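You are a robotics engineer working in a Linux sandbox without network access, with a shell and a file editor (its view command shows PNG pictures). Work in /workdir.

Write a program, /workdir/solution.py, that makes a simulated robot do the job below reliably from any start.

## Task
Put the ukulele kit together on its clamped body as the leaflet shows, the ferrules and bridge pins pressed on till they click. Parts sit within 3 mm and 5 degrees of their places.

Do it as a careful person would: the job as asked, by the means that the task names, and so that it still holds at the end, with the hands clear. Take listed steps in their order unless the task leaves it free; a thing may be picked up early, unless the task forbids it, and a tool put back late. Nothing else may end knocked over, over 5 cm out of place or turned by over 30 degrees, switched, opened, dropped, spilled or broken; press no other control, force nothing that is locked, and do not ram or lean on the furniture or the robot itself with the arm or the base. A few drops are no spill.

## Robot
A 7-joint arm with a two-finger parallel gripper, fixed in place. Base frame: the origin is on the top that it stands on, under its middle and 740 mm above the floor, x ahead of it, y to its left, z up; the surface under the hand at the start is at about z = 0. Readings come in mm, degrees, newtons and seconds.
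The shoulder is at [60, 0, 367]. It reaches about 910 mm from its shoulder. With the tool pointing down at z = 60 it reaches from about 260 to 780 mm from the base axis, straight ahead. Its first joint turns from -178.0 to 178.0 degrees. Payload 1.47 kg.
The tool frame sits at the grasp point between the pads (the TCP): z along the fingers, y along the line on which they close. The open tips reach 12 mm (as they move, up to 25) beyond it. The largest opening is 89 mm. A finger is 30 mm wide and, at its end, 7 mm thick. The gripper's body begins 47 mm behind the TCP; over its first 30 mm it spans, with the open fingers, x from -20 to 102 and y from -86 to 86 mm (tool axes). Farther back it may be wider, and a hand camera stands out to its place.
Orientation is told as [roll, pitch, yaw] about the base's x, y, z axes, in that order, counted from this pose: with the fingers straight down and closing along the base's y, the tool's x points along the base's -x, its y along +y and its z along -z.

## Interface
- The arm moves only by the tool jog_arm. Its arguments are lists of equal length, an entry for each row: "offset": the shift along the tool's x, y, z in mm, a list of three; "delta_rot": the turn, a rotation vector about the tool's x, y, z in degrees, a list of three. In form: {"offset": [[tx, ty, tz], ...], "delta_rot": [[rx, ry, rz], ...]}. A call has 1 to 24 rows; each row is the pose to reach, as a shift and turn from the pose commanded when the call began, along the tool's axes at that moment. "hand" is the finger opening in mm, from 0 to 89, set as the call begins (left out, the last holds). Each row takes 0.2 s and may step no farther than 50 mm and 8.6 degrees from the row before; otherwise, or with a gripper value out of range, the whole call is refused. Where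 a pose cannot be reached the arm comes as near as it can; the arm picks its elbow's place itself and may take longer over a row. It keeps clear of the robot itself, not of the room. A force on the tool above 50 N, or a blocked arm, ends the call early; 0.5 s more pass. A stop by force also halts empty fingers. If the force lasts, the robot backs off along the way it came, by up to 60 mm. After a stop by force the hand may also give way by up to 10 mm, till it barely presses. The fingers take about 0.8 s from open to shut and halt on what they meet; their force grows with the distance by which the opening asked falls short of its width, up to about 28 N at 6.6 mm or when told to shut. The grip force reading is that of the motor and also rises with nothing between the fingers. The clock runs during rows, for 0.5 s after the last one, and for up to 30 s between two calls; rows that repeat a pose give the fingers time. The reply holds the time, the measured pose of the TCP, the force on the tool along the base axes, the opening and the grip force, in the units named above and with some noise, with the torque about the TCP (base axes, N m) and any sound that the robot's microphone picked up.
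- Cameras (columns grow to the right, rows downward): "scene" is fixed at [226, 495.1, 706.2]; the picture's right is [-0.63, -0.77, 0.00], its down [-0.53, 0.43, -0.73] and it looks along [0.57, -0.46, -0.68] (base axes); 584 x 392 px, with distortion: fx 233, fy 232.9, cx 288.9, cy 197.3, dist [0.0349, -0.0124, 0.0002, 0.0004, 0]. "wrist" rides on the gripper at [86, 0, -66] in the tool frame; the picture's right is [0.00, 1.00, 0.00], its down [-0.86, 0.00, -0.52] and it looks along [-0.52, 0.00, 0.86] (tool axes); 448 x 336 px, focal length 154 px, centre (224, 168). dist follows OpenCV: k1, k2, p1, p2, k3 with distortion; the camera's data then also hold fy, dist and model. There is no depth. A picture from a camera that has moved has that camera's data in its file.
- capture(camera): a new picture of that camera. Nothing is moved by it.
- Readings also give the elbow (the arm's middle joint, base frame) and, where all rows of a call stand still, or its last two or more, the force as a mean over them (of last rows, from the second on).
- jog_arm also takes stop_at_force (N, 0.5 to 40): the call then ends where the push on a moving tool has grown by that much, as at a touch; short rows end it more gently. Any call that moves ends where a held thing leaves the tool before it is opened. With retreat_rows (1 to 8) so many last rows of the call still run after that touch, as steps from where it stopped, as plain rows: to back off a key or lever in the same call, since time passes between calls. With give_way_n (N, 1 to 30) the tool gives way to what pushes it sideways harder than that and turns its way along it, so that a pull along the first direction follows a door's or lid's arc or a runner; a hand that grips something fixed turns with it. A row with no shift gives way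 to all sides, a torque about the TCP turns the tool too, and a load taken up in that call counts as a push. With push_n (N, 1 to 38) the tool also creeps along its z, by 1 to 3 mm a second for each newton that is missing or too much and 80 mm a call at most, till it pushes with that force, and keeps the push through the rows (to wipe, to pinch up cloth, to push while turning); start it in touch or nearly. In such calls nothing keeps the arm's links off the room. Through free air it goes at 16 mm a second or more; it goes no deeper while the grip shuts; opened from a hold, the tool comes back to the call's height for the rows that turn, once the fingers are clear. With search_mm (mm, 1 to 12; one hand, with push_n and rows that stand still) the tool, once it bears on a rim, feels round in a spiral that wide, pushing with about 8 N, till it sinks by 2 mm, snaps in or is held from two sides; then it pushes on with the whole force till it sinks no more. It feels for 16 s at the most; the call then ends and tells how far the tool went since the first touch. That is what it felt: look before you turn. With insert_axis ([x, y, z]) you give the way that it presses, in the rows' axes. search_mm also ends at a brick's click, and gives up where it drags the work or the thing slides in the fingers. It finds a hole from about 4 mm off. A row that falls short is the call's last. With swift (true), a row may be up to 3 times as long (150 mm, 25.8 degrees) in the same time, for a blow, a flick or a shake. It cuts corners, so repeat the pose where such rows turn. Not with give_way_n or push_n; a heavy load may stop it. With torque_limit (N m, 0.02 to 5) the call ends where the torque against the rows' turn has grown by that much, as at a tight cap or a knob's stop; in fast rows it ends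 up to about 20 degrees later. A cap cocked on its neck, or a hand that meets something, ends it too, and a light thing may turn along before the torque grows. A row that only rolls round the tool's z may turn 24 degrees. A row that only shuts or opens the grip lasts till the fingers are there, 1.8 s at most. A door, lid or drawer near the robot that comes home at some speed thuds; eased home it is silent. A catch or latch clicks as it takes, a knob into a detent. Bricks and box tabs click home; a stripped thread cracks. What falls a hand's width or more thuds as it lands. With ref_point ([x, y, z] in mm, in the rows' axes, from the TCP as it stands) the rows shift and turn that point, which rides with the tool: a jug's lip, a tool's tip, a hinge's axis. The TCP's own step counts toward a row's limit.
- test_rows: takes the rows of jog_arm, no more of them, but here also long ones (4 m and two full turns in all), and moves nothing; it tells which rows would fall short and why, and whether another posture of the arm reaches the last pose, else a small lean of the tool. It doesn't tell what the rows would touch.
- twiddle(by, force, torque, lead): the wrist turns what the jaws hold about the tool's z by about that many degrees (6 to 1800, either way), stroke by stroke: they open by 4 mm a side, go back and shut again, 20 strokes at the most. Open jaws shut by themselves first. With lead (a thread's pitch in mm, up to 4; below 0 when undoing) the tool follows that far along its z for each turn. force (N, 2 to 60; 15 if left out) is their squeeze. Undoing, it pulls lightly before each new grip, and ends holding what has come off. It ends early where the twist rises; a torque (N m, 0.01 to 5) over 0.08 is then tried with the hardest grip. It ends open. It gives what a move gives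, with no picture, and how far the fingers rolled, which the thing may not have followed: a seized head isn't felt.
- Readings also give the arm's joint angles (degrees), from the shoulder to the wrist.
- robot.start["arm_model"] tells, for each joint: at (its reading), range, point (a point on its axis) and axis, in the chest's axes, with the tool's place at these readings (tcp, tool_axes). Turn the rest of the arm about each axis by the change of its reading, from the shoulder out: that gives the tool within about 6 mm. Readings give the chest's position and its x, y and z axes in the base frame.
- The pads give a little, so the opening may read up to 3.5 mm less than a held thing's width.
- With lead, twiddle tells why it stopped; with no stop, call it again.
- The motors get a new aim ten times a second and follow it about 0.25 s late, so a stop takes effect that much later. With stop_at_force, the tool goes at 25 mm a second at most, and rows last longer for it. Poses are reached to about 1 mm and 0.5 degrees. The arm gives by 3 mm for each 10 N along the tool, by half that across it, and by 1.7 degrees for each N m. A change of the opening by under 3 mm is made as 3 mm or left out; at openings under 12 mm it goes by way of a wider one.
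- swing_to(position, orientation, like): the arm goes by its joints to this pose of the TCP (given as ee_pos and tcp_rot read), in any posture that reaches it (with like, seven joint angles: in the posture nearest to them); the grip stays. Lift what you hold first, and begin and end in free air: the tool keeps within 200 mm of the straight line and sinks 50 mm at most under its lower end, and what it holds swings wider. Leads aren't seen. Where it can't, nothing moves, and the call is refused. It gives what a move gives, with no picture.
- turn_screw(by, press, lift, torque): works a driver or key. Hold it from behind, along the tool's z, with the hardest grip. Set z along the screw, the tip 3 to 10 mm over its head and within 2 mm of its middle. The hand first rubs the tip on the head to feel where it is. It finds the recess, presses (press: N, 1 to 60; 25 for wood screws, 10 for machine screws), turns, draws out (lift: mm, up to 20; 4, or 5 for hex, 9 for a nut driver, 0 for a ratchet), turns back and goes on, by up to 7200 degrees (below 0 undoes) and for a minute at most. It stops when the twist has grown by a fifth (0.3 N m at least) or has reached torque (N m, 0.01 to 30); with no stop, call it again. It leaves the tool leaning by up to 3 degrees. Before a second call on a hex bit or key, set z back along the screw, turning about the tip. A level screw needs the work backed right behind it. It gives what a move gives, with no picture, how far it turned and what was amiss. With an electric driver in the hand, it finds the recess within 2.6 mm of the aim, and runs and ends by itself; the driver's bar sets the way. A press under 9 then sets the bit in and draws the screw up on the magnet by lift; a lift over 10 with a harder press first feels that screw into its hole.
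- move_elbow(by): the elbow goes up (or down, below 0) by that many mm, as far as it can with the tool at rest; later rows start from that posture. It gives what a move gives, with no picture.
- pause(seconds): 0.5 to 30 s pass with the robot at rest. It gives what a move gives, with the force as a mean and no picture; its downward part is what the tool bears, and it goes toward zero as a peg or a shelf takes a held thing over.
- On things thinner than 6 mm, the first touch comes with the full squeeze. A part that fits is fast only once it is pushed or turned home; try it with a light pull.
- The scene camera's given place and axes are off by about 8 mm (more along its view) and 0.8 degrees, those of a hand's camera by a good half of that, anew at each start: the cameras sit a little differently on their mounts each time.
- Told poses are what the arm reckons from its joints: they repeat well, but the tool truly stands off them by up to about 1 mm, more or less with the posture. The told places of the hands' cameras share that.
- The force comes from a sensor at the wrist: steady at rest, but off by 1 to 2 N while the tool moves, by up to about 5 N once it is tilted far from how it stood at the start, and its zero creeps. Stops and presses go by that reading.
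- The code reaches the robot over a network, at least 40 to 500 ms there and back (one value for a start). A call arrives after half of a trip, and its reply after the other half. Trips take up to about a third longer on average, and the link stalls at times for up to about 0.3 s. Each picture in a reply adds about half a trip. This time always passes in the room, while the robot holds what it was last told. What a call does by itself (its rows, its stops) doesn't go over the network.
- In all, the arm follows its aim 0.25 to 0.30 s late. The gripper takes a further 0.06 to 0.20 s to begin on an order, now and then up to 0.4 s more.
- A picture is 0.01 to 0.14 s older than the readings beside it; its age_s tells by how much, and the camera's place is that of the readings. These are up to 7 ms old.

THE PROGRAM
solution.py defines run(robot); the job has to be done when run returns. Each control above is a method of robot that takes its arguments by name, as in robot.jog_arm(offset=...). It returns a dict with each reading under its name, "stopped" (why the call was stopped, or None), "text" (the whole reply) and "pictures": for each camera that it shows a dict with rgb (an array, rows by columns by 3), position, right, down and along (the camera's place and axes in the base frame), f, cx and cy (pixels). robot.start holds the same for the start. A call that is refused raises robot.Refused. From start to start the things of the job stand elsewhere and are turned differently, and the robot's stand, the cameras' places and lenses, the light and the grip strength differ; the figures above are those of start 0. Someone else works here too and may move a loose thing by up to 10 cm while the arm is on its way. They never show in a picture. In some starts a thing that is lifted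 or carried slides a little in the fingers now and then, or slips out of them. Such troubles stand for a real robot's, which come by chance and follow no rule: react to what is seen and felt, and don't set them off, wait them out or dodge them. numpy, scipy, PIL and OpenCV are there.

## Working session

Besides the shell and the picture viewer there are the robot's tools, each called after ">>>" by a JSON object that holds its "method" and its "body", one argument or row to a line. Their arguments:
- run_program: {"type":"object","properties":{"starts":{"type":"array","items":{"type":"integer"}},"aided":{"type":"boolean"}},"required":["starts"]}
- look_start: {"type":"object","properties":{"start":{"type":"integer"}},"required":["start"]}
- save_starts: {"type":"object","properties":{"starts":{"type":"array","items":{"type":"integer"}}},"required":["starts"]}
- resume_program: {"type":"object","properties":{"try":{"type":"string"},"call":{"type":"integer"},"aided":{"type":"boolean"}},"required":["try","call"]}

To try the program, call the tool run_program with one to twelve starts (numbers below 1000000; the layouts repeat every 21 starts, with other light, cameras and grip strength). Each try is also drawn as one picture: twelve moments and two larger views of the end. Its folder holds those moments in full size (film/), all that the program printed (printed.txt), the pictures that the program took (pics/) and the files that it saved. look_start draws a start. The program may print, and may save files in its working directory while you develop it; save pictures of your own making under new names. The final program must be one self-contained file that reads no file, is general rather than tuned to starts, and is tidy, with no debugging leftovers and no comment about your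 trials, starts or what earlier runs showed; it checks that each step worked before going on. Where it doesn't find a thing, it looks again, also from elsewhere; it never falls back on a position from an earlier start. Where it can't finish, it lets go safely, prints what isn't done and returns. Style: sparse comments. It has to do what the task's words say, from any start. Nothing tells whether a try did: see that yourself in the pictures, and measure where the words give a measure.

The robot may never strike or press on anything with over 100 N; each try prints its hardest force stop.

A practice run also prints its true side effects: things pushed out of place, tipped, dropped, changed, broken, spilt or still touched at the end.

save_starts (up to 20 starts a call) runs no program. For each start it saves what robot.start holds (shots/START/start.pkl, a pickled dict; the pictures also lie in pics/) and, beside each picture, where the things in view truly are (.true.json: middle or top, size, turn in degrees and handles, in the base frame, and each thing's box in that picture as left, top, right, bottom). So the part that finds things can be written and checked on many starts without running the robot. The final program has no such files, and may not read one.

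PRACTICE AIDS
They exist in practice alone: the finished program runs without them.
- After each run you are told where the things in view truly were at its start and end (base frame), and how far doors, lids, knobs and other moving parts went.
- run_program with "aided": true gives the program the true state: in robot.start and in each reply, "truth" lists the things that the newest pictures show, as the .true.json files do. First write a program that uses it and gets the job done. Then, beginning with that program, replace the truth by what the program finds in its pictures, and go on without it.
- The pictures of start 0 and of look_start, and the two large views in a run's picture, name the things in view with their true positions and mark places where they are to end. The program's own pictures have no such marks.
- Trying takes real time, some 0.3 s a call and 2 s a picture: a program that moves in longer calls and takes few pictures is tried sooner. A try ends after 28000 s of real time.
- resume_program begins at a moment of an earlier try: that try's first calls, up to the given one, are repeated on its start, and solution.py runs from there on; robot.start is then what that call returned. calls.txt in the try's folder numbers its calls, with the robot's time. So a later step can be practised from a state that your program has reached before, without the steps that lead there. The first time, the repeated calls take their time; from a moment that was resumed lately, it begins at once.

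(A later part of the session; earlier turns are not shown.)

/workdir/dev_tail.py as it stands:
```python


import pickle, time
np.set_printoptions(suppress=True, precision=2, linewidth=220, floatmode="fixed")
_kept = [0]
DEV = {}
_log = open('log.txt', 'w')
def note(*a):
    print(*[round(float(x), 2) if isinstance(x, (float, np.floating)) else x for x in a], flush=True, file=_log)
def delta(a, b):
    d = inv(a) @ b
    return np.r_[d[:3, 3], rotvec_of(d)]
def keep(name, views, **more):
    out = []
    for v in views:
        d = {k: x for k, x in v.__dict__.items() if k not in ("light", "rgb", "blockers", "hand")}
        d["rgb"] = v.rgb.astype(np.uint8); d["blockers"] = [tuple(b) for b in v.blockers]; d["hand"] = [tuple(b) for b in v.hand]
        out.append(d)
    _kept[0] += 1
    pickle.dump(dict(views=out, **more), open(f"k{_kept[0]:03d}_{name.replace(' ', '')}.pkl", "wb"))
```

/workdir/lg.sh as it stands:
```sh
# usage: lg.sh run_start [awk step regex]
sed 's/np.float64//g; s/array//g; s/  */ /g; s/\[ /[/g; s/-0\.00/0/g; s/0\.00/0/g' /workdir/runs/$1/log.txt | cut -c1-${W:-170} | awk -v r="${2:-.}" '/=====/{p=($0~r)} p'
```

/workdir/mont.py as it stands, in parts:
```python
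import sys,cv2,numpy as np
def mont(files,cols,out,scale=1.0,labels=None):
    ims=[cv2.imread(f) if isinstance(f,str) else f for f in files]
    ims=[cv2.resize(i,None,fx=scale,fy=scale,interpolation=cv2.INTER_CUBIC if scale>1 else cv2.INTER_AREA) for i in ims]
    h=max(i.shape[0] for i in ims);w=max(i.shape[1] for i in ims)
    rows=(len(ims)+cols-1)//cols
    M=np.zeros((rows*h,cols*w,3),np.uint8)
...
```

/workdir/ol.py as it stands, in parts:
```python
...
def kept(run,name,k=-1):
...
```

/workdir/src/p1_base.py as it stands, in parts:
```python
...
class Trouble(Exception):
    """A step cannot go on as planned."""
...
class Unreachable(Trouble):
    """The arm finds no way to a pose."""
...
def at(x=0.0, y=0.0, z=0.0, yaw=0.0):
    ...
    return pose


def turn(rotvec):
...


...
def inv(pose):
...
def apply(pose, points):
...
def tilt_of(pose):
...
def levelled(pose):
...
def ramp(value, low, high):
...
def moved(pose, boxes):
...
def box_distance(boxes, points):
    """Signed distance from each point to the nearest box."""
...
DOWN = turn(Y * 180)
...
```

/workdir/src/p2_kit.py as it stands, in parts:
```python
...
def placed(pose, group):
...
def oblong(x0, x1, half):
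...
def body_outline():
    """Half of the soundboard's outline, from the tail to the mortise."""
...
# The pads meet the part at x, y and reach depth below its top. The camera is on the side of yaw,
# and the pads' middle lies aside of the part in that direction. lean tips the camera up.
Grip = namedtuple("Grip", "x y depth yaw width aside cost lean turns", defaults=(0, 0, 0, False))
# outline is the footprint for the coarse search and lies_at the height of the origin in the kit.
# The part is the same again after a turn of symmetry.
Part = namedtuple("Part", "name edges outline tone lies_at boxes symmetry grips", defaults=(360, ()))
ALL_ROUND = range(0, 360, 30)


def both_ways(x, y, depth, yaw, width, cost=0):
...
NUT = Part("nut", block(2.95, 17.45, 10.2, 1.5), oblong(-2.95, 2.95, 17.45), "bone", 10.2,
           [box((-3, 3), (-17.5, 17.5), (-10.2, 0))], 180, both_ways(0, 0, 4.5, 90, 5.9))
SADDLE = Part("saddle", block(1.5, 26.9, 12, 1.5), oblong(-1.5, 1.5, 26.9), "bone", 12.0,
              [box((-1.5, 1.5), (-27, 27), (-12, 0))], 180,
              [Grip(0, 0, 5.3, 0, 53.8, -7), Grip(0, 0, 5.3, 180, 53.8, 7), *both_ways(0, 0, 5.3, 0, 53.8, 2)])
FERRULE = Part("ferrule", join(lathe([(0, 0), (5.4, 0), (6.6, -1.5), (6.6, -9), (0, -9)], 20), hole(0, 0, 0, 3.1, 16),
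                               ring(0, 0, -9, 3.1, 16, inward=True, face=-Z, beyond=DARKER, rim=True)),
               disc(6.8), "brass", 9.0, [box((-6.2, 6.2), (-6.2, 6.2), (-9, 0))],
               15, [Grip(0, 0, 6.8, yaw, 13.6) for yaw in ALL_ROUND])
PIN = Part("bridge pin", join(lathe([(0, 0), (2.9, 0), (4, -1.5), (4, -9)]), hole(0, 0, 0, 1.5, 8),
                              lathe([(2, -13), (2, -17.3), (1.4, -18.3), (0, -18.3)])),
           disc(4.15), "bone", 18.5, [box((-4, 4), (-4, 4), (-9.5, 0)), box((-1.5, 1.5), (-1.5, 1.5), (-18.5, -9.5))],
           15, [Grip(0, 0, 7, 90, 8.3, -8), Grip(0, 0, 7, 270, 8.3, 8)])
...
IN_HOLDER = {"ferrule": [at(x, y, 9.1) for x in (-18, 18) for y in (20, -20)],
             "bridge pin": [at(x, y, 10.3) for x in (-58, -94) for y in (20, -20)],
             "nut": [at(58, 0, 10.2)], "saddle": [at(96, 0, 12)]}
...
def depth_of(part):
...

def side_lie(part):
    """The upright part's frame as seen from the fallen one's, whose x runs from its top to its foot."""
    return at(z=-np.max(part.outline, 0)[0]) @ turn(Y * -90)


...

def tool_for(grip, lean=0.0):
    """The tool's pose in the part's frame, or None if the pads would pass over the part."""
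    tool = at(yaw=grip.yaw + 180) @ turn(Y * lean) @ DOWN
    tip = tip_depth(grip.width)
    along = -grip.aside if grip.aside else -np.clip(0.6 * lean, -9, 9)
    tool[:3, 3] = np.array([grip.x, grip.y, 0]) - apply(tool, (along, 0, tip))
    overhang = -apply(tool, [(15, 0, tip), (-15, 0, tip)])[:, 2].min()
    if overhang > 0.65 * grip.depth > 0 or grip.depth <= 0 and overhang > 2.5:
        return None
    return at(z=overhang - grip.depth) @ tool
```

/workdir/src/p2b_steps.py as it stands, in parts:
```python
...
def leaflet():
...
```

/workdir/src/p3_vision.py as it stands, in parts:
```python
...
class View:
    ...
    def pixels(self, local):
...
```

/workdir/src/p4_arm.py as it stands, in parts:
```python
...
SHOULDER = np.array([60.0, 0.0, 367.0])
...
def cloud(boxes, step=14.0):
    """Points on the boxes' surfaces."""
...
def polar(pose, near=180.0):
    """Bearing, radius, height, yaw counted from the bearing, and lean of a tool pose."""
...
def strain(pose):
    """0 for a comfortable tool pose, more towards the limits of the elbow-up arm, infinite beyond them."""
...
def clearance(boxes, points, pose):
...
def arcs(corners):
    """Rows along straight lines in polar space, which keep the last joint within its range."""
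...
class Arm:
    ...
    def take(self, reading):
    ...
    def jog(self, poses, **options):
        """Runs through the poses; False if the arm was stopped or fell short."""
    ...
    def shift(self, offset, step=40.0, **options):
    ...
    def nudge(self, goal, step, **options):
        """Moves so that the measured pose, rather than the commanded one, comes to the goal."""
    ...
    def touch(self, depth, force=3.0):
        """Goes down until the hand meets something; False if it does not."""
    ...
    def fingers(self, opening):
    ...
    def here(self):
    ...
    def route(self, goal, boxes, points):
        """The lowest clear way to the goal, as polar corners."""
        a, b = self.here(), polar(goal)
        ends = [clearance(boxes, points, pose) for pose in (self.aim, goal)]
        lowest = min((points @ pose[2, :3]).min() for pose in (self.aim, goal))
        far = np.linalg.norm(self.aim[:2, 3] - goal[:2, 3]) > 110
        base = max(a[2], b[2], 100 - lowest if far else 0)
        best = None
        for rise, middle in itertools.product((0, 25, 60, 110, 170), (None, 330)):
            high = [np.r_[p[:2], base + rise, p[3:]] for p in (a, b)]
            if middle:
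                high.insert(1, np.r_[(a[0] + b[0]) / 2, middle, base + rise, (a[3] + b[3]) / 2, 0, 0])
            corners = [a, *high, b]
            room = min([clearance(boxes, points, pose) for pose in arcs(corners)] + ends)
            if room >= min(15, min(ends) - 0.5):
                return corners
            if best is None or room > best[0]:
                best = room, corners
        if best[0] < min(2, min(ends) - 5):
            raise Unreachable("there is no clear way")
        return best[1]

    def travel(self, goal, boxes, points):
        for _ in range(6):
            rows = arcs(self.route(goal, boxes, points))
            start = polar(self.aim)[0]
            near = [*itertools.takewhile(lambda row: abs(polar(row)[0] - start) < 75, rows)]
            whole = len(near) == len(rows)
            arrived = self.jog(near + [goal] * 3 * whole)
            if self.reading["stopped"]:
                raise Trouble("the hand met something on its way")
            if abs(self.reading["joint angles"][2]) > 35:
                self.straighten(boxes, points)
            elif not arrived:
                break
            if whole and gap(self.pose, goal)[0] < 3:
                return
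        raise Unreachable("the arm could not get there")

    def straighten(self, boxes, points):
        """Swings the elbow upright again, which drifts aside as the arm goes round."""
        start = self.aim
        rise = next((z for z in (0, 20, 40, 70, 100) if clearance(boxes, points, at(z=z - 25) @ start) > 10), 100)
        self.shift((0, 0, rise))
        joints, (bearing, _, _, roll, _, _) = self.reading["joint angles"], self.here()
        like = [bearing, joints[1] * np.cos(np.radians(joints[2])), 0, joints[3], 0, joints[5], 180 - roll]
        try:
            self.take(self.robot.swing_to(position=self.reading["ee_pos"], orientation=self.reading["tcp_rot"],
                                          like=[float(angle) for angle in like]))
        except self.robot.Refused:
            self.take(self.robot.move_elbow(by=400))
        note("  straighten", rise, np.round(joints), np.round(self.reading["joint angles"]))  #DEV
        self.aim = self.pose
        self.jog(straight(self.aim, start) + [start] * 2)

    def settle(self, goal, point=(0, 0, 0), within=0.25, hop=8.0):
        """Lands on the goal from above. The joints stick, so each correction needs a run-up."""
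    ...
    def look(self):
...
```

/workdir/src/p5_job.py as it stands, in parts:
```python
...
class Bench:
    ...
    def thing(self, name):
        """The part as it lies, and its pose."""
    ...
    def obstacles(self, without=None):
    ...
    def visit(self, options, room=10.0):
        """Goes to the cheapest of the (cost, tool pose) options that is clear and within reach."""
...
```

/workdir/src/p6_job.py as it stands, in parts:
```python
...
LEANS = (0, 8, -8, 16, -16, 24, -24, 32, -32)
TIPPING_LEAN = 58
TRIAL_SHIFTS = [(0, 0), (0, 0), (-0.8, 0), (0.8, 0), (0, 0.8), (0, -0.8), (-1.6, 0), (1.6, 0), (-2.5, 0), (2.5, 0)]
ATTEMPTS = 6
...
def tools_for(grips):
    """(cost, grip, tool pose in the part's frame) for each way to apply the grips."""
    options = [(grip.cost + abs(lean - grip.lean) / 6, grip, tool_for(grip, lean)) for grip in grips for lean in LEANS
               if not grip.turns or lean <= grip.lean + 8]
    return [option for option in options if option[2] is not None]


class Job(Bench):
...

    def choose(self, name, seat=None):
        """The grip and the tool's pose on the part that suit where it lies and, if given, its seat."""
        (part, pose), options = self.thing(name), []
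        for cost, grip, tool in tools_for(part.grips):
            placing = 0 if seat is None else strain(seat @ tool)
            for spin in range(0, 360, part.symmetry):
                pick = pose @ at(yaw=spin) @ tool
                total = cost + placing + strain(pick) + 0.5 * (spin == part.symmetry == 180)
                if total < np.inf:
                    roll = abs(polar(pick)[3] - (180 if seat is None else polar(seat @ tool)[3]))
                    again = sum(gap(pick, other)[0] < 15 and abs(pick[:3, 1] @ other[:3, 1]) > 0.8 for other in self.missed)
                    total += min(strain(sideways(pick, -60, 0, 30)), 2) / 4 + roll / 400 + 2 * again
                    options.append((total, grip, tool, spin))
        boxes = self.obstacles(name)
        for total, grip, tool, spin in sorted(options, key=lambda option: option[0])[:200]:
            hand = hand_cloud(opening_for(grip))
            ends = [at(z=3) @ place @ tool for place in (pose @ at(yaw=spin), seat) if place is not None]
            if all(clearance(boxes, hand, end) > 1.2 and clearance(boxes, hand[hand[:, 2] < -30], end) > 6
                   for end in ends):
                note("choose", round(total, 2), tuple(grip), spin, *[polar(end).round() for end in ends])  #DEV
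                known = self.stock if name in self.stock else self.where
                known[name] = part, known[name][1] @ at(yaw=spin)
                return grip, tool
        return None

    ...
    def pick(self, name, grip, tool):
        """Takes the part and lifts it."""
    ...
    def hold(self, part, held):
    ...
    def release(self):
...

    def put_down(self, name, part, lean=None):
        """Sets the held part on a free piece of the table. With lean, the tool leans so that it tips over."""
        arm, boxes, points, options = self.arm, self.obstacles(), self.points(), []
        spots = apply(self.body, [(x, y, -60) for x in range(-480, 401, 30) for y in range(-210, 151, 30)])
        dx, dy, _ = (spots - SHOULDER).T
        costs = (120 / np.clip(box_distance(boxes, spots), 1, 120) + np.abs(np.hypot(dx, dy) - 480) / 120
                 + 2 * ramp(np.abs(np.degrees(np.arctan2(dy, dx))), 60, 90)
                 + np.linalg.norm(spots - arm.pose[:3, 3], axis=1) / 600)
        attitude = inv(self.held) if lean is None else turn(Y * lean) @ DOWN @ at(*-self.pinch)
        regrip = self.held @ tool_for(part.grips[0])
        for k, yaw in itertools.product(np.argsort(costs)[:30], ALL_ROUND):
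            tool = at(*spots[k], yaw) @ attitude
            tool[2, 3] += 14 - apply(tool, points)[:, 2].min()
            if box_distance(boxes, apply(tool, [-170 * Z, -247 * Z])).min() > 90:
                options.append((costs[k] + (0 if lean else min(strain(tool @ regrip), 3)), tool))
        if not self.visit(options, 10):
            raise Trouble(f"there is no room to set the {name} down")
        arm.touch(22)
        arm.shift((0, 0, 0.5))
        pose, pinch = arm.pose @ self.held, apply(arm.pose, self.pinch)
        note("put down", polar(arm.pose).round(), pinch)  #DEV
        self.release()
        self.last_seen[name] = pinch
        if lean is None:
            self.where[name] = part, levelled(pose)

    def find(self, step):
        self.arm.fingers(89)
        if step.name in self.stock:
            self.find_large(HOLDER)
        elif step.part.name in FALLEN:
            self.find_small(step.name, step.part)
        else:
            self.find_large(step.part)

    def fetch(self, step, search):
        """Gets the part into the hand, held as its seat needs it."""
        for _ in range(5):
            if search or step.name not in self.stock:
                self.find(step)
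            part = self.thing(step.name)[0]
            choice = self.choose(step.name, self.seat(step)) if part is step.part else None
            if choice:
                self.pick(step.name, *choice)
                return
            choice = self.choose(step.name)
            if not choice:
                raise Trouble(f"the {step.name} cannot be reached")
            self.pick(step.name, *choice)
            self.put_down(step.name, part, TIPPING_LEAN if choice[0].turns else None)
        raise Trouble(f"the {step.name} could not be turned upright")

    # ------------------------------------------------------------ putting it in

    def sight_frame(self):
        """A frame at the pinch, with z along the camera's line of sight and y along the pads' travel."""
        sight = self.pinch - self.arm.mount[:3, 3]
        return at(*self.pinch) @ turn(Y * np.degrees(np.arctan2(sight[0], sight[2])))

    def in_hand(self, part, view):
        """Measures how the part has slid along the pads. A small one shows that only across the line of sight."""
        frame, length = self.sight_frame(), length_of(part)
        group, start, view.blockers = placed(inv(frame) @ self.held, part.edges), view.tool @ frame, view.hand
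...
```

View /workdir/runs/016_start3/film.png

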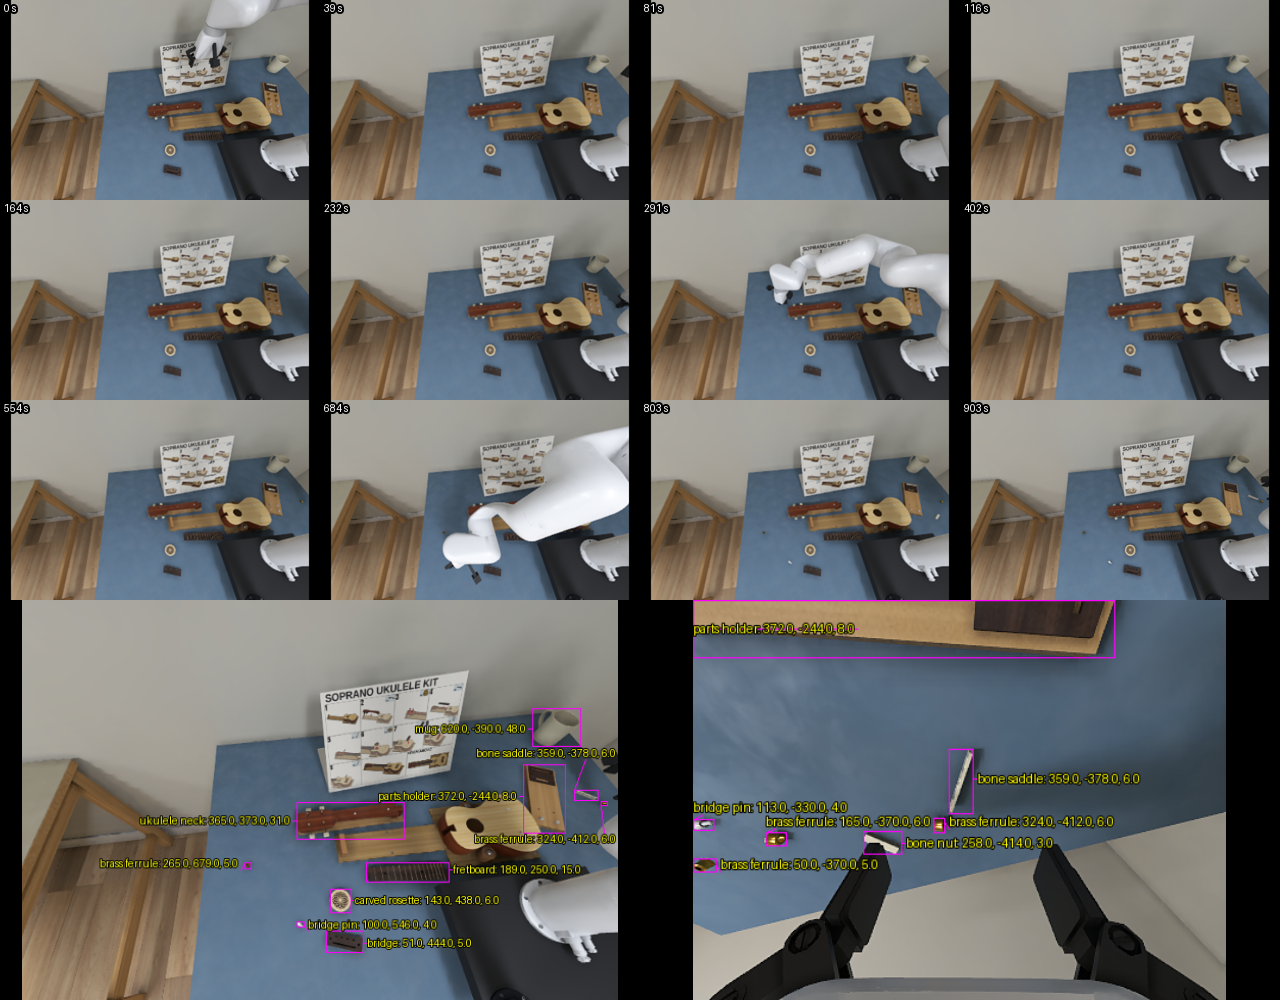

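```bash
cd /workdir; cp -r src src_old2; python3 - <<'E'
import re
def sub(f, a, b):
    s=open(f).read(); assert s.count(a)==1, (f, s.count(a), a); open(f,'w').write(s.replace(a,b))
f='src/p2_kit.py'
sub(f,'''# and the pads' middle lies aside of the part in that direction. lean tips the camera up.
Grip = namedtuple("Grip", "x y depth yaw width aside cost lean turns", defaults=(0, 0, 0, False))
# outline is the footprint for the coarse search and lies_at the height of the origin in the kit.
# The part is the same again after a turn of symmetry.
Part = namedtuple("Part", "name edges outline tone lies_at boxes symmetry grips", defaults=(360, ()))
''','''# and the pads' middle lies aside of the part in that direction.
Grip = namedtuple("Grip", "x y depth yaw width aside cost", defaults=(0, 0))
# outline is the footprint for the coarse search and lies_at the height of the origin in the kit.
# The part is the same again after a turn of symmetry. Spare grips only serve to move it to a better place.
# A part that has tipped over has a frame of its own, in which upright is the usual one.
Part = namedtuple("Part", "name edges outline tone lies_at boxes symmetry grips spare upright",
                  defaults=(360, (), (), np.eye(4)))
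''')
s=open(f).read(); i=s.index('def side_lie'); j=s.index('def tool_for')
s=s[:i]+'''def corner_grips(x, depth, width, inset):
    """Grips by either corner of the pads, which leave the part's -x side standing out."""
    return [Grip(x, 0, depth, 0, width, 15 - inset), Grip(x, 0, depth, 180, width, inset - 15)]


def fallen(part, pinch):
    """The part on its side, with x running from its top to its foot. It is pinched at the foot of its thick part."""
    thickness, width = np.ptp(part.outline, axis=0)
    upright = at(z=-thickness / 2) @ turn(Y * -90)
    depth, height, thick = min(thickness - 0.6, thickness / 2 + 3), depth_of(part), 2 * part.boxes[0].half[2]
    spare = []
    for yaw, aside in itertools.product((0, 180), (0, 10, -10)):
        spare += [Grip(thick / 2, 0, depth, yaw, width, aside), Grip(height / 2, 0, depth, yaw + 90, height, aside, 1)]
    return Part(part.name, placed(upright, part.edges), oblong(0, height, width / 2), part.tone, thickness,
                moved(upright, part.boxes), 360, corner_grips(thick - pinch / 2, depth, width, pinch / 2), spare, upright)


FALLEN = {part.name: fallen(part, pinch) for part, pinch in ((FERRULE, 4), (PIN, 4), (NUT, 4.5), (SADDLE, 5))}
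TURNED_OVER = at(z=-9) @ turn(Y * 180)
UPSIDE_DOWN = FERRULE._replace(edges=placed(TURNED_OVER, FERRULE.edges), grips=corner_grips(0, 4.5, 13.6, 2.5),
                               spare=FERRULE.grips[:1], upright=TURNED_OVER)


def body_rims():
    """Frames on the soundboard's edge where it bulges most, with x pointing outwards."""
    points = body_outline()
    along = np.gradient(points, axis=0)
    rims = [(*points[k], np.degrees(np.arctan2(-along[k, 0], along[k, 1]))) for k in (18, 22, 26, 30, 96, 99, 102)]
    return [at(x, side * y, 0, side * yaw) for x, y, yaw in rims for side in (1, -1)]


'''+s[j:]
open(f,'w').write(s)

f='src/p6_job.py'
sub(f,'TIPPING_LEAN = 58\n','')
sub(f,'''    options = [(grip.cost + abs(lean - grip.lean) / 6, grip, tool_for(grip, lean)) for grip in grips for lean in LEANS
               if not grip.turns or lean <= grip.lean + 8]
''','''    options = [(grip.cost + abs(lean) / 6, grip, tool_for(grip, lean)) for grip in grips for lean in LEANS]
''')
sub(f,'''    def choose(self, name, seat=None):''','''    def choose(self, name, grips, seat=None):''')
sub(f,'''in tools_for(part.grips):
            placing''','''in tools_for(grips):
            placing''')
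s=open(f).read(); i=s.index('    def put_down'); j=s.index('    def find(self')
s=s[:i]+'''    def put_down(self, name, part):
        """Sets the held part on a free piece of the table, where it is easy to take again."""
        arm, boxes, points, options = self.arm, self.obstacles(), self.points(), []
        spots = apply(self.body, [(x, y, -60) for x in range(-480, 401, 30) for y in range(-210, 151, 30)])
        dx, dy, _ = (spots - SHOULDER).T
        costs = (120 / np.clip(box_distance(boxes, spots), 1, 120) + np.abs(np.hypot(dx, dy) - 480) / 120
                 + 2 * ramp(np.abs(np.degrees(np.arctan2(dy, dx))), 60, 90)
                 + np.linalg.norm(spots - arm.pose[:3, 3], axis=1) / 600)
        regrips = [self.held @ tool_for(grip) for grip in part.grips[:2]]
        for k, yaw in itertools.product(np.argsort(costs)[:30], ALL_ROUND):
            tool = at(*spots[k], yaw) @ inv(self.held)
            tool[2, 3] += 14 - apply(tool, points)[:, 2].min()
            if box_distance(boxes, apply(tool, [-170 * Z, -247 * Z])).min() > 90:
                options.append((costs[k] + sum(min(strain(tool @ regrip), 2) for regrip in regrips), tool))
        if not self.visit(options, 10):
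            raise Trouble(f"there is no room to set the {name} down")
        arm.touch(22)
        arm.shift((0, 0, 0.5))
        pose = levelled(arm.pose @ self.held)
        note("put down", polar(arm.pose).round(), pose[:3, 3])  #DEV
        self.release()
        self.where[name] = part, pose

    def turn_upright(self, part, lie, grip):
        """Rolls the held part over the soundboard's edge, so that it swings up between the pads."""
        arm, quarters = self.arm, round(tilt_of(lie.upright) / 90)
        pivot = self.held @ at(grip.x, 0, lie.upright[2, 3] if quarters == 1 else -grip.depth / 2)
        self.hold(part, self.held @ lie.upright)
        self.pinch = pivot[:3, 3]
        for _ in range(quarters):
            x, _, z = apply(inv(pivot) @ self.held, cloud(part.boxes[:1])).min(0)
            contact = np.array([x + 2, 0, z])
            hover = at(*(8 * Z - contact)) @ inv(pivot)
            if not self.visit([(0, self.body @ rim @ hover) for rim in body_rims()], 3):
                raise Trouble(f"the {part.name} cannot be turned upright")
            rim = arm.aim @ inv(hover)
            arm.settle(arm.aim, hop=5)
            keep("fold0" + part.name, [arm.look()], held=self.held, rim=rim); note("fold", polar(arm.pose).round(), contact)  #DEV
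            free = arm.force
            for angle in [*range(0, 91, 10), 90, 90, 90]:
                goal = rim @ at(*-apply(turn(Y * angle), contact)) @ inv(pivot)
                arm.nudge(goal, 0.7)
                note("   ", angle, delta(goal @ pivot, arm.pose @ pivot)[:3], (arm.force - free) @ rim[:3, :3], arm.width)  #DEV
            self.hold(part, pivot @ turn(Y * 90) @ inv(pivot) @ self.held)
            arm.shift(6 * rim[:3, 0], 2)
            arm.shift((0, 0, 35), 9)
            keep("fold1" + part.name, [arm.look()], held=self.held, rim=rim); note("folded", truth_in_hand(arm, self.held))  #DEV

'''+s[j:]
i=s.index('    def fetch'); j=s.index('    # ------------------------------------------------------------ putting it in')
s=s[:i]+'''    def fetch(self, step, search):
        """Gets the part into the hand, held as its seat needs it."""
        for _ in range(5):
            if search or step.name not in self.stock:
                self.find(step)
            lie = self.thing(step.name)[0]
            # A pin cannot stand on the table, so it goes from being turned upright straight to its seat.
            seat = self.seat(step) if lie is step.part else self.seat(step) @ at(yaw=-90) if step.part is PIN else None
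            choice = self.choose(step.name, lie.grips, seat)
            if choice:
                self.pick(step.name, *choice)
                if lie is step.part:
                    return
                self.turn_upright(step.part, lie, choice[0])
                if step.part is PIN:
                    self.hold(PIN, self.held @ at(yaw=90))
                    return
                self.put_down(step.name, step.part)
                continue
            choice = self.choose(step.name, [*lie.grips, *lie.spare])
            if not choice:
                raise Trouble(f"the {step.name} cannot be reached")
            self.pick(step.name, *choice)
            self.put_down(step.name, lie)
        raise Trouble(f"the {step.name} could not be taken the right way up")

'''+s[j:]
open(f,'w').write(s)

f='src/p4_arm.py'
s=open(f).read(); i=s.index('        best = None\n        for rise, middle'); j=s.index('    def travel')
s=s[:i]+'''        best = -np.inf, None
        for rise, detour in itertools.product((0, 25, 60, 110, 170), (None, (230, 660), (330, 330))):
            high = [np.r_[p[:2], base + rise, p[3:]] for p in (a, b)]
            if detour:
                high[1:1] = [np.r_[p[0], np.clip(p[1], *detour), p[2:4], 0, 0] for p in high]
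            corners = [a, *high, b]
            rows = arcs(corners)
            room = min([clearance(boxes, points, pose) for pose in rows] + ends)
            strained = sum(strain(pose) == np.inf for pose in rows[2:-2])
            if room >= min(15, min(ends) - 0.5) and not strained:
                return corners
            if room >= min(2, min(ends) - 5):
                best = max(best, (min(room, 15) - 3 * strained, corners), key=lambda option: option[0])
        if best[1] is None:
            raise Unreachable("there is no clear way")
        return best[1]

'''+s[j:]
s=s.replace("100 - lowest if far","85 - lowest if far")
i=s.index('        start = self.aim\n        rise = next'); j=s.index('        try:\n            self.take(self.robot.swing_to')
s=s[:i]+'''        start, joints = self.aim, self.reading["joint angles"]
        rise = next((z for z in (0, 20, 40, 70, 100) if clearance(boxes, points, at(z=z - 25) @ start) > 10), 100)
        if max(abs(joints[2]), abs(joints[4])) > 80:
            rise = max(rise, 400 - start[2, 3])
        self.shift((0, 0, rise))
        joints, (bearing, _, _, roll, _, _) = self.reading["joint angles"], self.here()
        like = [bearing, joints[1] * np.cos(np.radians(joints[2])), 0, joints[3], 0, joints[5], 180 - roll]
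'''+s[j:]
open(f,'w').write(s)
E
cat >> dev_tail.py <<'E'
def truth_in_hand(arm, held):
    t = _last.get("truth") or []
    if isinstance(t, dict): t = t.get("things", t)
    p = (arm.pose @ held)[:3, 3]
    near = [x for x in t if np.linalg.norm(np.array(x.get("centre", (0, 0, 0))) - p) < 25]
    return [(x["name"], apply(inv(arm.pose), x["centre"]), x.get("tilt"), x.get("foot_top_z")) for x in near], held[:3, 3]
_last = {}
_listen = Arm.listen
def _l(self, reading):
    if reading.get("pictures"): _last.update(reading)
    return _listen(self, reading)
Arm.listen = _l
DROPS = {}
_rng = np.random.default_rng(int(time.time() * 1000) % 100000)
_pick = Job.pick
def _p(self, name, grip, tool):
    part = self.thing(name)[0]
    _pick(self, name, grip, tool)
    mode = DROPS.pop(name, None); arm = self.arm
    if mode == "tumble":
        grid = apply(self.body, [(x, y, -60) for x in range(-450, 401, 20) for y in range(-150, 100, 20)])
        rad = np.hypot(*(grid - SHOULDER)[:, :2].T)
        k = np.argmax(np.where(abs(rad - 450) < 130, box_distance(self.obstacles(), grid), -1))
        tilt = turn(X * 30) if part is NUT else turn(Y * 32)
        self.visit([(0, at(*grid[k][:2], 95, yaw) @ tilt @ DOWN) for yaw in range(0, 360, 20)], 5)
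    elif mode == "carry":
        goal = at(z=40) @ self.seat([s for s in leaflet() if s.name == name][0]) @ inv(self.held)
        rows = arcs(arm.route(goal, self.obstacles(), self.points()))
        k = int(_rng.uniform(0, 0.9) * len(rows))
        arm.jog(rows[:k + 1])
    if mode:
        note("DEV drop", mode, arm.pose[:3, 3])
        arm.fingers(min(89, arm.width + 6)); arm.fingers(0)
Job.pick = _p
E
cat > build.sh <<'E'
cd /workdir
FILES="src/p1_base.py src/p2_kit.py src/p2b_steps.py src/p3_vision.py src/p4_arm.py src/p5_job.py src/p6_job.py"
if [ "$1" = final ]; then cat $FILES | grep -v '#DEV' > solution.py
else cat $FILES dev_tail.py > solution.py; echo "ONLY = [${1}]" >> solution.py; echo "${2}" >> solution.py; fi
python3 -m py_compile solution.py && wc -l solution.py
E
cat > t3.py <<'E'
from ol import *
p=body_outline(); a=np.gradient(p,axis=0); b=np.gradient(a,axis=0); k=(a[:,0]*b[:,1]-a[:,1]*b[:,0])/np.linalg.norm(a,axis=1)**3
for i in (14,18,22,26,30,34,93,96,99,102,105): print(i,p[i],round(1/k[i]),round(np.degrees(np.arctan2(-a[i,0],a[i,1]))))
for n,l in FALLEN.items(): print(n,l.grips, [len(tools_for([g])) for g in l.grips])
E
python3 t3.py; sh build.sh '"bridge","bridge pin 1","bridge pin 2","saddle"' 'DROPS.update({"bridge pin 1":"tumble","bridge pin 2":"tumble","saddle":"tumble"})'
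```

```text
14 [159.78  44.42] 81 16
18 [155.2   56.33] 60 27
22 [148.22  67.  ] 53 40
26 [138.84  75.71] 46 55
30 [127.27  81.68] 56 70
34 [114.45  84.8 ] 66 82
93 [-27.14  62.21] 65 85
96 [-39.66  61.81] 42 99
99 [-50.19  58.4 ] 32 117
102 [-58.19  52.45] 33 135
105 [-63.88  44.8 ] 42 151
ferrule [Grip(x=np.float64(7.0), y=0, depth=np.float64(9.8), yaw=0, width=np.float64(13.6), aside=13.0, cost=0), Grip(x=np.float64(7.0), y=0, depth=np.float64(9.8), yaw=180, width=np.float64(13.6), aside=-13.0, cost=0)] [6, 6]
bridge pin [Grip(x=np.float64(7.5), y=0, depth=np.float64(7.15), yaw=0, width=np.float64(8.3), aside=13.0, cost=0), Grip(x=np.float64(7.5), y=0, depth=np.float64(7.15), yaw=180, width=np.float64(8.3), aside=-13.0, cost=0)] [6, 6]
nut [Grip(x=np.float64(7.949999999999999), y=0, depth=np.float64(5.300000000000001), yaw=0, width=np.float64(34.9), aside=12.75, cost=0), Grip(x=np.float64(7.949999999999999), y=0, depth=np.float64(5.300000000000001), yaw=180, width=np.float64(34.9), aside=-12.75, cost=0)] [5, 5]
saddle [Grip(x=np.float64(9.5), y=0, depth=np.float64(2.4), yaw=0, width=np.float64(53.8), aside=12.5, cost=0), Grip(x=np.float64(9.5), y=0, depth=np.float64(2.4), yaw=180, width=np.float64(53.8), aside=-12.5, cost=0)] [5, 5]
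1749 solution.py
```

>>> {"method": "run_program", "body": {
  "starts": [3,8],
  "aided": true
}}

```text
start 3: the program ran to its end; ended at 6550 s after 4086 calls; force stops 0; side effects: none; picture: runs/019_start3/film.png
truly, at the start (base frame, mm): ukulele neck middle [365.0, 373.0, 31.0], turned -89.0 degrees; fretboard middle [189.0, 250.0, 15.0], turned -94.0 degrees; bridge middle [51.0, 444.0, 5.0], turned -18.0 degrees; carved rosette middle [143.0, 438.0, 6.0], turned -57.0 degrees; bone nut middle [425.0, -268.0, 18.0], turned -25.0 degrees; bone saddle middle [459.0, -284.0, 19.0], turned -25.0 degrees; brass ferrule middle [364.0, -218.0, 18.0], turned -115.0 degrees; brass ferrule middle [347.0, -254.0, 18.0], turned -115.0 degrees; brass ferrule middle [397.0, -233.0, 18.0], turned -115.0 degrees; brass ferrule middle [380.0, -269.0, 18.0], turned -115.0 degrees; leaflet middle [585.0, 216.0, 133.0], turned -85.0 degrees; neck rest middle [365.0, 370.0, 14.0], turned -89.0 degrees
truly, at the end (base frame, mm): ukulele neck middle [365.0, 373.0, 31.0], turned -89.0 degrees; fretboard middle [189.0, 250.0, 15.0], turned -94.0 degrees; bridge middle [280.0, -59.0, 71.0], turned -90.0 degrees; carved rosette middle [143.0, 438.0, 6.0], turned -57.0 degrees; bone nut middle [425.0, -268.0, 18.0], turned -25.0 degrees; bone saddle middle [186.0, -342.0, 2.0], turned 176.0 degrees; brass ferrule middle [364.0, -218.0, 18.0], turned -115.0 degrees; brass ferrule middle [348.0, -254.0, 18.0], turned -115.0 degrees; brass ferrule middle [397.0, -233.0, 18.0], turned -115.0 degrees; brass ferrule middle [380.0, -270.0, 18.0], turned -115.0 degrees; neck rest middle [365.0, 370.0, 14.0], turned -89.0 degrees
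bridge pin 1 - it slipped out of the fingers
bridge pin 1 - the bridge pin 1 did not click
bridge pin 1 - the bridge pin 1 cannot be reached
bridge pin 1 - the bridge pin 1 did not click
bridge pin 1 - the bridge pin 1 did not click
bridge pin 1 - the bridge pin 1 cannot be reached
bridge pin 2 - it slipped out of the fingers
bridge pin 2 - the bridge pin 2 was not found
bridge pin 2 - the bridge pin 2 is not where it was
bridge pin 2 - the bridge pin 2 did not click
bridge pin 2 - the bridge pin 2 was not found
bridge pin 2 - the bridge pin 2 cannot be reached
saddle - it slipped out of the fingers
saddle - the saddle was not found
saddle - the saddle was not found
saddle - the saddle was not found
saddle - the saddle was not found
saddle - the saddle was not found
failed: ['bridge pin 1', 'bridge pin 2', 'saddle']

start 8: the program ran to its end; ended at 4918 s after 3253 calls; force stops 0; side effects: none; picture: runs/019_start8/film.png
truly, at the start (base frame, mm): ukulele neck middle [395.0, 526.0, 31.0], turned -92.0 degrees; fretboard middle [127.0, 379.0, 15.0], turned -94.0 degrees; bridge middle [143.0, 561.0, 5.0], turned -30.0 degrees; carved rosette middle [230.0, 633.0, 6.0], turned -124.0 degrees; bone nut middle [454.0, -109.0, 18.0], turned -4.0 degrees; bone saddle middle [492.0, -111.0, 19.0], turned -4.0 degrees; brass ferrule middle [380.0, -83.0, 18.0], turned -94.0 degrees; brass ferrule middle [377.0, -123.0, 18.0], turned -94.0 degrees; brass ferrule middle [415.0, -86.0, 18.0], turned -94.0 degrees; brass ferrule middle [413.0, -126.0, 18.0], turned -94.0 degrees; neck rest middle [395.0, 523.0, 14.0], turned -92.0 degrees
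truly, at the end (base frame, mm): ukulele neck middle [395.0, 526.0, 31.0], turned -92.0 degrees; fretboard middle [127.0, 379.0, 15.0], turned -94.0 degrees; bridge middle [280.0, 41.0, 71.0], turned -90.0 degrees; carved rosette middle [230.0, 633.0, 6.0], turned -124.0 degrees; bone nut middle [454.0, -109.0, 18.0], turned -4.0 degrees; bone saddle middle [492.0, -111.0, 19.0], turned -4.0 degrees; brass ferrule middle [380.0, -83.0, 18.0], turned -94.0 degrees; brass ferrule middle [377.0, -123.0, 18.0], turned -94.0 degrees; bridge pin middle [298.0, 46.0, 79.0], turned 48.0 degrees; brass ferrule middle [415.0, -86.0, 18.0], turned -94.0 degrees; bridge pin middle [286.0, 35.0, 79.0], turned -90.0 degrees; brass ferrule middle [413.0, -126.0, 18.0], turned -94.0 degrees; neck rest middle [395.0, 523.0, 14.0], turned -92.0 degrees
bridge pin 1 - it slipped out of the fingers
bridge pin 1 - the bridge pin 1 did not click
bridge pin 1 - the bridge pin 1 was not found
bridge pin 1 - the bridge pin 1 was not found
bridge pin 1 - the bridge pin 1 cannot be reached
bridge pin 1 - the hand met something on its way
bridge pin 2 - it slipped out of the fingers
bridge pin 2 - the bridge pin 2 did not click
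bridge pin 2 - the bridge pin 2 was not found
bridge pin 2 - the bridge pin 2 was not found
bridge pin 2 - the bridge pin 2 was not found
bridge pin 2 - the bridge pin 2 was not found
saddle - the saddle cannot be reached
saddle - the saddle cannot be reached
saddle - the saddle cannot be reached
saddle - the saddle cannot be reached
saddle - the saddle cannot be reached
saddle - the saddle cannot be reached
failed: ['bridge pin 1', 'bridge pin 2', 'saddle']
```

```bash
cd /workdir; W=210 sh lg.sh 019_start3 'pin 1' | grep -v "straighten\|push" | head -90
```

```text
===== bridge pin 1 150.7
choose 0.01 (0, 0, 7, 90, 8.3, -8, 0) 270 [-37.00 327.00 44.00 193.00 0 0] [-16.00 243.00 105.00 195.00 0 0]
source 1.0 204 [0.44 0.14 0.38 0 0 -0.04] [372.45 -243.78 13.22]
item 0.73 55 0.78 [-0.13 -0.02 -0.02 0 0 0]
at [0.09 0 0 -0.10 0.10 0.06] [-0.10 -0.30 0.50]
closed 8.6 27.6 [-0.10 -0.20 0.50]
DEV drop tumble [130.60 -341.70 94.90]
TROUBLE it slipped out of the fingers
sightings [146.93 -341.71 0] [[123.0, -344.0, 4.0], [129.0, -498.0, 4.0], [117.0, -498.0, 4.0], [85.0, -498.0, 4.0]]
make out [124.93 -343.71 4.00] 0.68 (False, False, ([120.41, -343.55, 9.02]), 4)
choose 0.29 ((7.5), 0, (7.15), 180, (8.3), -13.0, 0) 0 [-77.00 351.00 30 81.00 0 0] [-17.00 231.00 105.00 196.00 0 0]
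source 0.84 76 [0.37 -0.31 -0.25 0 0 0.85] [120.80 -343.83 8.77]
at [0.04 -0.24 -0.57 0.20 -0.10 -0.16] [-0.20 -0.20 0.30]
closed 8.2 27.9 [-0.10 -0.30 0.50]
fold [23.00 309.00 100 23.00 0 0] [-5.50 0 -4.00]
 0 [0.32 -0.04 0.83] [-0.21 0.21 1.70] 8.2
 10 [-0.08 -0.02 1.79] [-1.19 1.07 6.40] 8.2
 20 [0.60 -0.45 0.39] [-0.91 1.07 7.50] 8.2
 !! short ((3.467464225893857), (0.4899112819951429)) [8.3, 6.5, 12.9, 160.8, -5.7, 12.8, 161.1] [0.60 0.40 7.10]
 30 [1.15 -0.54 0.20] [0.99 -0.01 6.70] 8.2
 !! short ((3.9072174990106703), (0.41387288278024037)) [8.4, 7.2, 12.7, 161.3, -6.2, 11.2, 161.3] [3.70 3.20 1.00]
 40 [1.30 0.15 -1.55] [5.16 -0.26 0.60] 8.2
 50 [1.37 0.49 -0.46] [6.73 1.00 -0.10] 8.2
 60 [1.74 -0.22 0.25] [8.29 2.11 0.50] 8.2
 !! short ((5.1763070091004995), (0.833975896383168)) [9.1, 7.5, 11.8, 160.8, -7.6, 11.8, 162.6] [7.90 8.30 0.70]
 70 [2.23 -0.89 0.99] [11.74 0.31 0.30] 8.2
 !! short ((8.44348591432023), (1.434305205716216)) [4.1, 7.7, 15.9, 161.1, -11.1, 11.1, 165.0] [11.60 9.30 0.80]
 80 [3.07 -1.20 1.42] [15.05 -1.63 0.40] 8.2
 !! short ((11.657192217954721), (2.0574188154323636)) [3.4, 7.9, 16.5, 161.3, -9.9, 10.7, 163.8] [14.00 13.90 1.50]
 90 [3.05 -1.16 1.15] [20.01 -0.12 1.10] 8.2
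 !! short ((12.183913108707868), (1.9045901485981565)) [3.9, 7.9, 16.1, 161.0, -10.5, 11.7, 164.3] [14.30 13.40 1.80]
 90 [0.37 -0.10 0.36] [19.86 -0.68 1.40] 8.2
 !! short ((11.979318736033719), (1.6500955368609818)) [3.8, 8.0, 16.2, 161.1, -10.4, 11.7, 164.3] [13.30 13.90 1.50]
 90 [-0.23 0.51 0.08] [19.52 0.38 1.10] 8.2
 !! short ((10.863414750538276), (1.649103310865921)) [3.6, 7.9, 16.4, 161.5, -10.0, 11.1, 163.8] [12.30 15.40 1.50]
 90 [-0.96 1.12 -0.19] [19.89 2.15 1.10] 8.2
 !! short ((4.636918881789388), (0.7896247877564806)) [4.6, 8.7, 15.5, 160.8, -11.2, 11.9, 165.5] [6.60 8.10 1.30]
 !! short ((3.530328198931064), (0.5087656753741434)) [3.2, -0.8, 19.7, 162.1, 0.4, 20.5, 157.4] [-0.20 -0.50 0.30]
folded ([('bridge pin', ([7.16, -0.43, 21.93]), 75, [83.0, 97.0])], ([13.03, 0.01, 14.86]))
in hand 0.56 25 [1.99 -0.10 0 0 -0.03 0]
in hand 0.64 25 [0.11 -0.11 0 0.02 -0.09 -0.03]
socket 0.92 272 [0.06 0.25 0.33] [0.36 0 0.22 0 0 0.02]
settled (0, 0) [-0.30 0.63 -0.30 -0.02 0.14 0.13]
down [-0.37 -0.17 3.90 -0.02 0.14 -0.37] [-0.10 0.10 -0.10]
down [0.14 0.06 0.12 0.08 -0.06 -0.17] [-0.20 0.10 0]
press 30 0.0 -2.1
press 38 0.0 -2.25
TROUBLE the bridge pin 1 did not click
in place bridge pin 1 0.52 58 [-0.26 -0.23 6.07 0 0 0] 0
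sightings [301.60 -66.20 0] [[196.0, -134.0, 4.0], [310.0, -114.0, 70.0], [190.0, 44.0, 13.0], [184.0, 46.0, 4.0]]
make out [199.60 -118.20 13.00] 0.62 None
sightings [301.60 -66.20 0] [[258.0, -234.0, 17.0], [284.0, -246.0, 17.0], [378.0, -290.0, 17.0], [330.0, -268.0, 17.0]]
sightings [320.33 -221.61 0.61] [[250.0, -232.0, 4.0], [282.0, -162.0, 4.0], [284.0, -162.0, 17.0], [418.0, -220.0, 17.0]]
make out [250.33 -229.61 4.00] 0.62 None
sightings [410.12 48.46 0.61] [[218.0, -98.0, 70.0], [260.0, -112.0, 70.0], [238.0, -108.0, 70.0], [276.0, -112.0, 70.0]]
sightings [110.19 -31.77 0.61] [[184.0, -192.0, 4.0], [204.0, 76.0, 13.0], [256.0, -254.0, 4.0], [272.0, -236.0, 17.0]]
sightings [230.03 168.32 0.61] [[362.0, -52.0, 70.0], [360.0, -38.0, 70.0], [238.0, 358.0, 4.0], [406.0, 12.0, 4.0]]
sightings [160.45 -371.73 0.61] [[116.0, -498.0, 4.0], [40.0, -498.0, 4.0], [90.0, -498.0, 4.0], [72.0, -498.0, 4.0]]
make out [16.45 -499.73 4.00] 0.62 None
sightings [69.91 328.20 0.61] [[156.0, 466.0, 4.0], [136.0, 464.0, 13.0], [148.0, 462.0, 13.0], [156.0, 458.0, 13.0]]
make out [137.91 464.20 13.00] 0.62 None
make out [159.91 456.20 17.00] 0.62 None
make out [137.91 464.20 13.00] 0.62 None
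make out [119.91 450.20 13.00] 0.62 None
make out [139.91 464.20 13.00] 0.62 None
make out [159.91 456.20 17.00] 0.62 None
sightings [249.82 448.34 0.61] [[118.0, 420.0, 4.0], [148.0, 466.0, 4.0], [322.0, 444.0, 4.0], [156.0, 460.0, 13.0]]
make out [121.82 424.34 13.00] 0.62 None
make out [123.82 424.34 17.00] 0.62 None
make out [321.82 442.34 4.00] 0.72 (False, False, ([331.60, 446.94, 8.99]), -160)
TROUBLE the bridge pin 1 cannot be reached
in place bridge pin 1 0.6 53 [0.30 -1.63 3.05 0 0 0] 0
press 30 0.0 -1.55
press 38 0.0 -2.48
TROUBLE the bridge pin 1 did not click
in place bridge pin 1 0.61 54 [-0.70 -1.60 2.97 0 0 0] 0
press 30 0.0 -1.68
press 38 0.0 -2.45
TROUBLE the bridge pin 1 did not click
sightings [301.60 -65.84 0] [[190.0, 4.0, 13.0], [184.0, -2.0, 4.0], [334.0, 42.0, 70.0], [290.0, -116.0, 70.0]]
sightings [301.60 -65.84 0] [[250.0, -238.0, 4.0], [302.0, -254.0, 17.0], [332.0, -268.0, 17.0], [254.0, -114.0, 70.0]]
sightings [320.33 -221.61 0.61] [[196.0, -38.0, 70.0], [268.0, -192.0, 4.0], [284.0, -164.0, 17.0], [258.0, -214.0, 4.0]]
sightings [410.12 48.46 0.61] [[368.0, 120.0, 4.0], [342.0, 210.0, 4.0], [206.0, -120.0, 13.0], [354.0, 122.0, 4.0]]
make out [368.12 120.46 4.00] 0.62 None
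make out [342.12 208.46 4.00] 0.62 None
make out [200.12 -119.54 13.00] 0.62 None
sightings [110.19 -31.77 0.61] [[206.0, -206.0, 4.0], [184.0, -192.0, 4.0], [204.0, 76.0, 13.0], [256.0, -254.0, 4.0]]
sightings [230.03 168.32 0.61] [[406.0, 12.0, 4.0], [238.0, 348.0, 4.0], [362.0, -50.0, 70.0], [360.0, -38.0, 70.0]]
sightings [160.45 -371.73 0.61] [[116.0, -500.0, 4.0], [48.0, -498.0, 4.0], [76.0, -498.0, 4.0], [66.0, -498.0, 4.0]]
sightings [69.91 328.20 0.61] [[156.0, 460.0, 13.0], [164.0, 450.0, 13.0], [158.0, 420.0, 13.0], [146.0, 462.0, 17.0]]
```

```bash
cd /workdir; cat > t3.py <<'E'
from ol import *
ims=[]
for run in ('016_start3','016_start8'):
  for n,p in (('nut_src',NUT),('saddle_src',SADDLE)):
    d=kept(run,n); 
    for v in d['views'][-2:]:
        pose=d.get('item') if 'item' in d else None
        if pose is None: print(d.keys()); pose=d['source']@IN_HOLDER[p.name][0]
        uv=v.pixels(apply(inv(v.pose),pose[:3,3])); x,y=int(uv[0])-48,int(uv[1])-40
        x=np.clip(x,0,448-96); y=np.clip(y,0,336-80)
        ims.append(cv2.resize(v.rgb[y:y+80,x:x+96,::-1].astype(np.uint8),None,fx=4,fy=4,interpolation=cv2.INTER_CUBIC))
cv2.imwrite('v/a.png',np.vstack([np.hstack(ims[:4]),np.hstack(ims[4:8])]))
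E
python3 t3.py; W=200 sh lg.sh 019_start8 'pin 1|pin 2' | grep -A16 "^fold " | grep -v short | cut -c1-150 | head -40; W=200 sh lg.sh 019_start8 | grep folded
```

```text
dict_keys(['views', 'source'])
dict_keys(['views', 'source'])
dict_keys(['views', 'source'])
dict_keys(['views', 'source'])
fold [54.00 237.00 100 117.00 0 0] [-5.50 0 -4.00]
 0 [-0.25 -0.17 0.04] [-0.17 -0.23 0] 8.3
 10 [-0.45 -0.20 0.53] [-0.81 -0.64 2.50] 8.3
 20 [0.70 -0.02 -1.10] [0.03 -0.20 0.20] 8.3
 30 [0.04 0.19 0.18] [0.08 0.11 0.10] 8.3
 40 [0.08 0.43 0.14] [0.10 0.02 0.10] 8.3
 50 [-0.47 -0.70 0.42] [0.36 -0.35 -0.10] 8.3
 60 [-0.17 -0.33 -0.17] [0.02 -0.10 0.10] 8.3
 70 [0.34 0.61 -0.50] [0.77 0.23 0.40] 8.3
 80 [1.01 0.21 0.30] [2.94 0.58 0.90] 8.3
 90 [1.75 -0.01 -0.05] [9.66 -1.46 1.70] 8.3
 90 [1.85 0.20 -0.80] [11.83 -1.11 2.00] 8.3
 90 [1.67 0.71 -0.91] [18.53 -3.05 -0.10] 8.3
 90 [0.72 1.11 -1.07] [18.77 -0.78 1.50] 8.3
--
fold [53.00 239.00 101.00 117.00 0 -8.00] [-5.50 0 -4.00]
 0 [-0.58 0.56 -0.09] [-0.06 0.39 0.20] 8.0
 10 [0.02 0.11 -0.10] [-0.05 0.30 0] 8.0
 20 [0.68 -0.22 0.07] [-0.03 0.20 0.20] 8.0
 30 [-0.39 0.55 0.13] [-0.02 0.10 0.10] 8.0
 40 [0.33 -0.32 0.22] [-0.16 0.38 0] 8.0
 50 [-0.48 -0.35 -0.19] [0.85 -0.27 0] 8.0
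 60 [0.01 -0.01 -0.46] [0.46 0.28 0.20] 8.0
 70 [0.59 -0.02 0.58] [0.18 0.13 0.20] 8.0
 80 [1.30 0.96 -0.23] [4.16 -0.03 0.80] 8.0
 90 [2.13 1.17 -0.22] [10.42 0.08 2.00] 8.0
 90 [2.16 1.14 -0.60] [12.51 0.93 1.40] 8.0
 90 [1.89 0.98 -0.92] [17.11 0.06 -0.40] 8.3
folded ([('bridge pin', ([10.25, -0.57, 21.39]), 89, [94.0, 103.0])], ([12.70, 0, 14.67]))
folded ([('bridge pin', ([10.53, 0.08, 21.49]), 89, [93.0, 103.0])], ([11.79, -0.01, 14.86]))Traceback (most recent call last):
  File "/workdir/t3.py", line 5, in <module>
    d=kept(run,n);
  File "/workdir/ol.py", line 42, in kept
    f=sorted(glob.glob(f'/workdir/runs/{run}/k*_{name}.pkl'))[k]; d=pickle.load(open(f,'rb')); vs=[]
      ~~~~~~~~~~~~~~~~~~~~~~~~~~~~~~~~~~~~~~~~~~~~~~~~~~~~~~~^^^
IndexError: list index out of range
```

```bash
cd /workdir; sed -i "s/('016_start3','016_start8')/('018_start2','018_start6')/" t3.py; python3 t3.py
```

```text
(no output)
```

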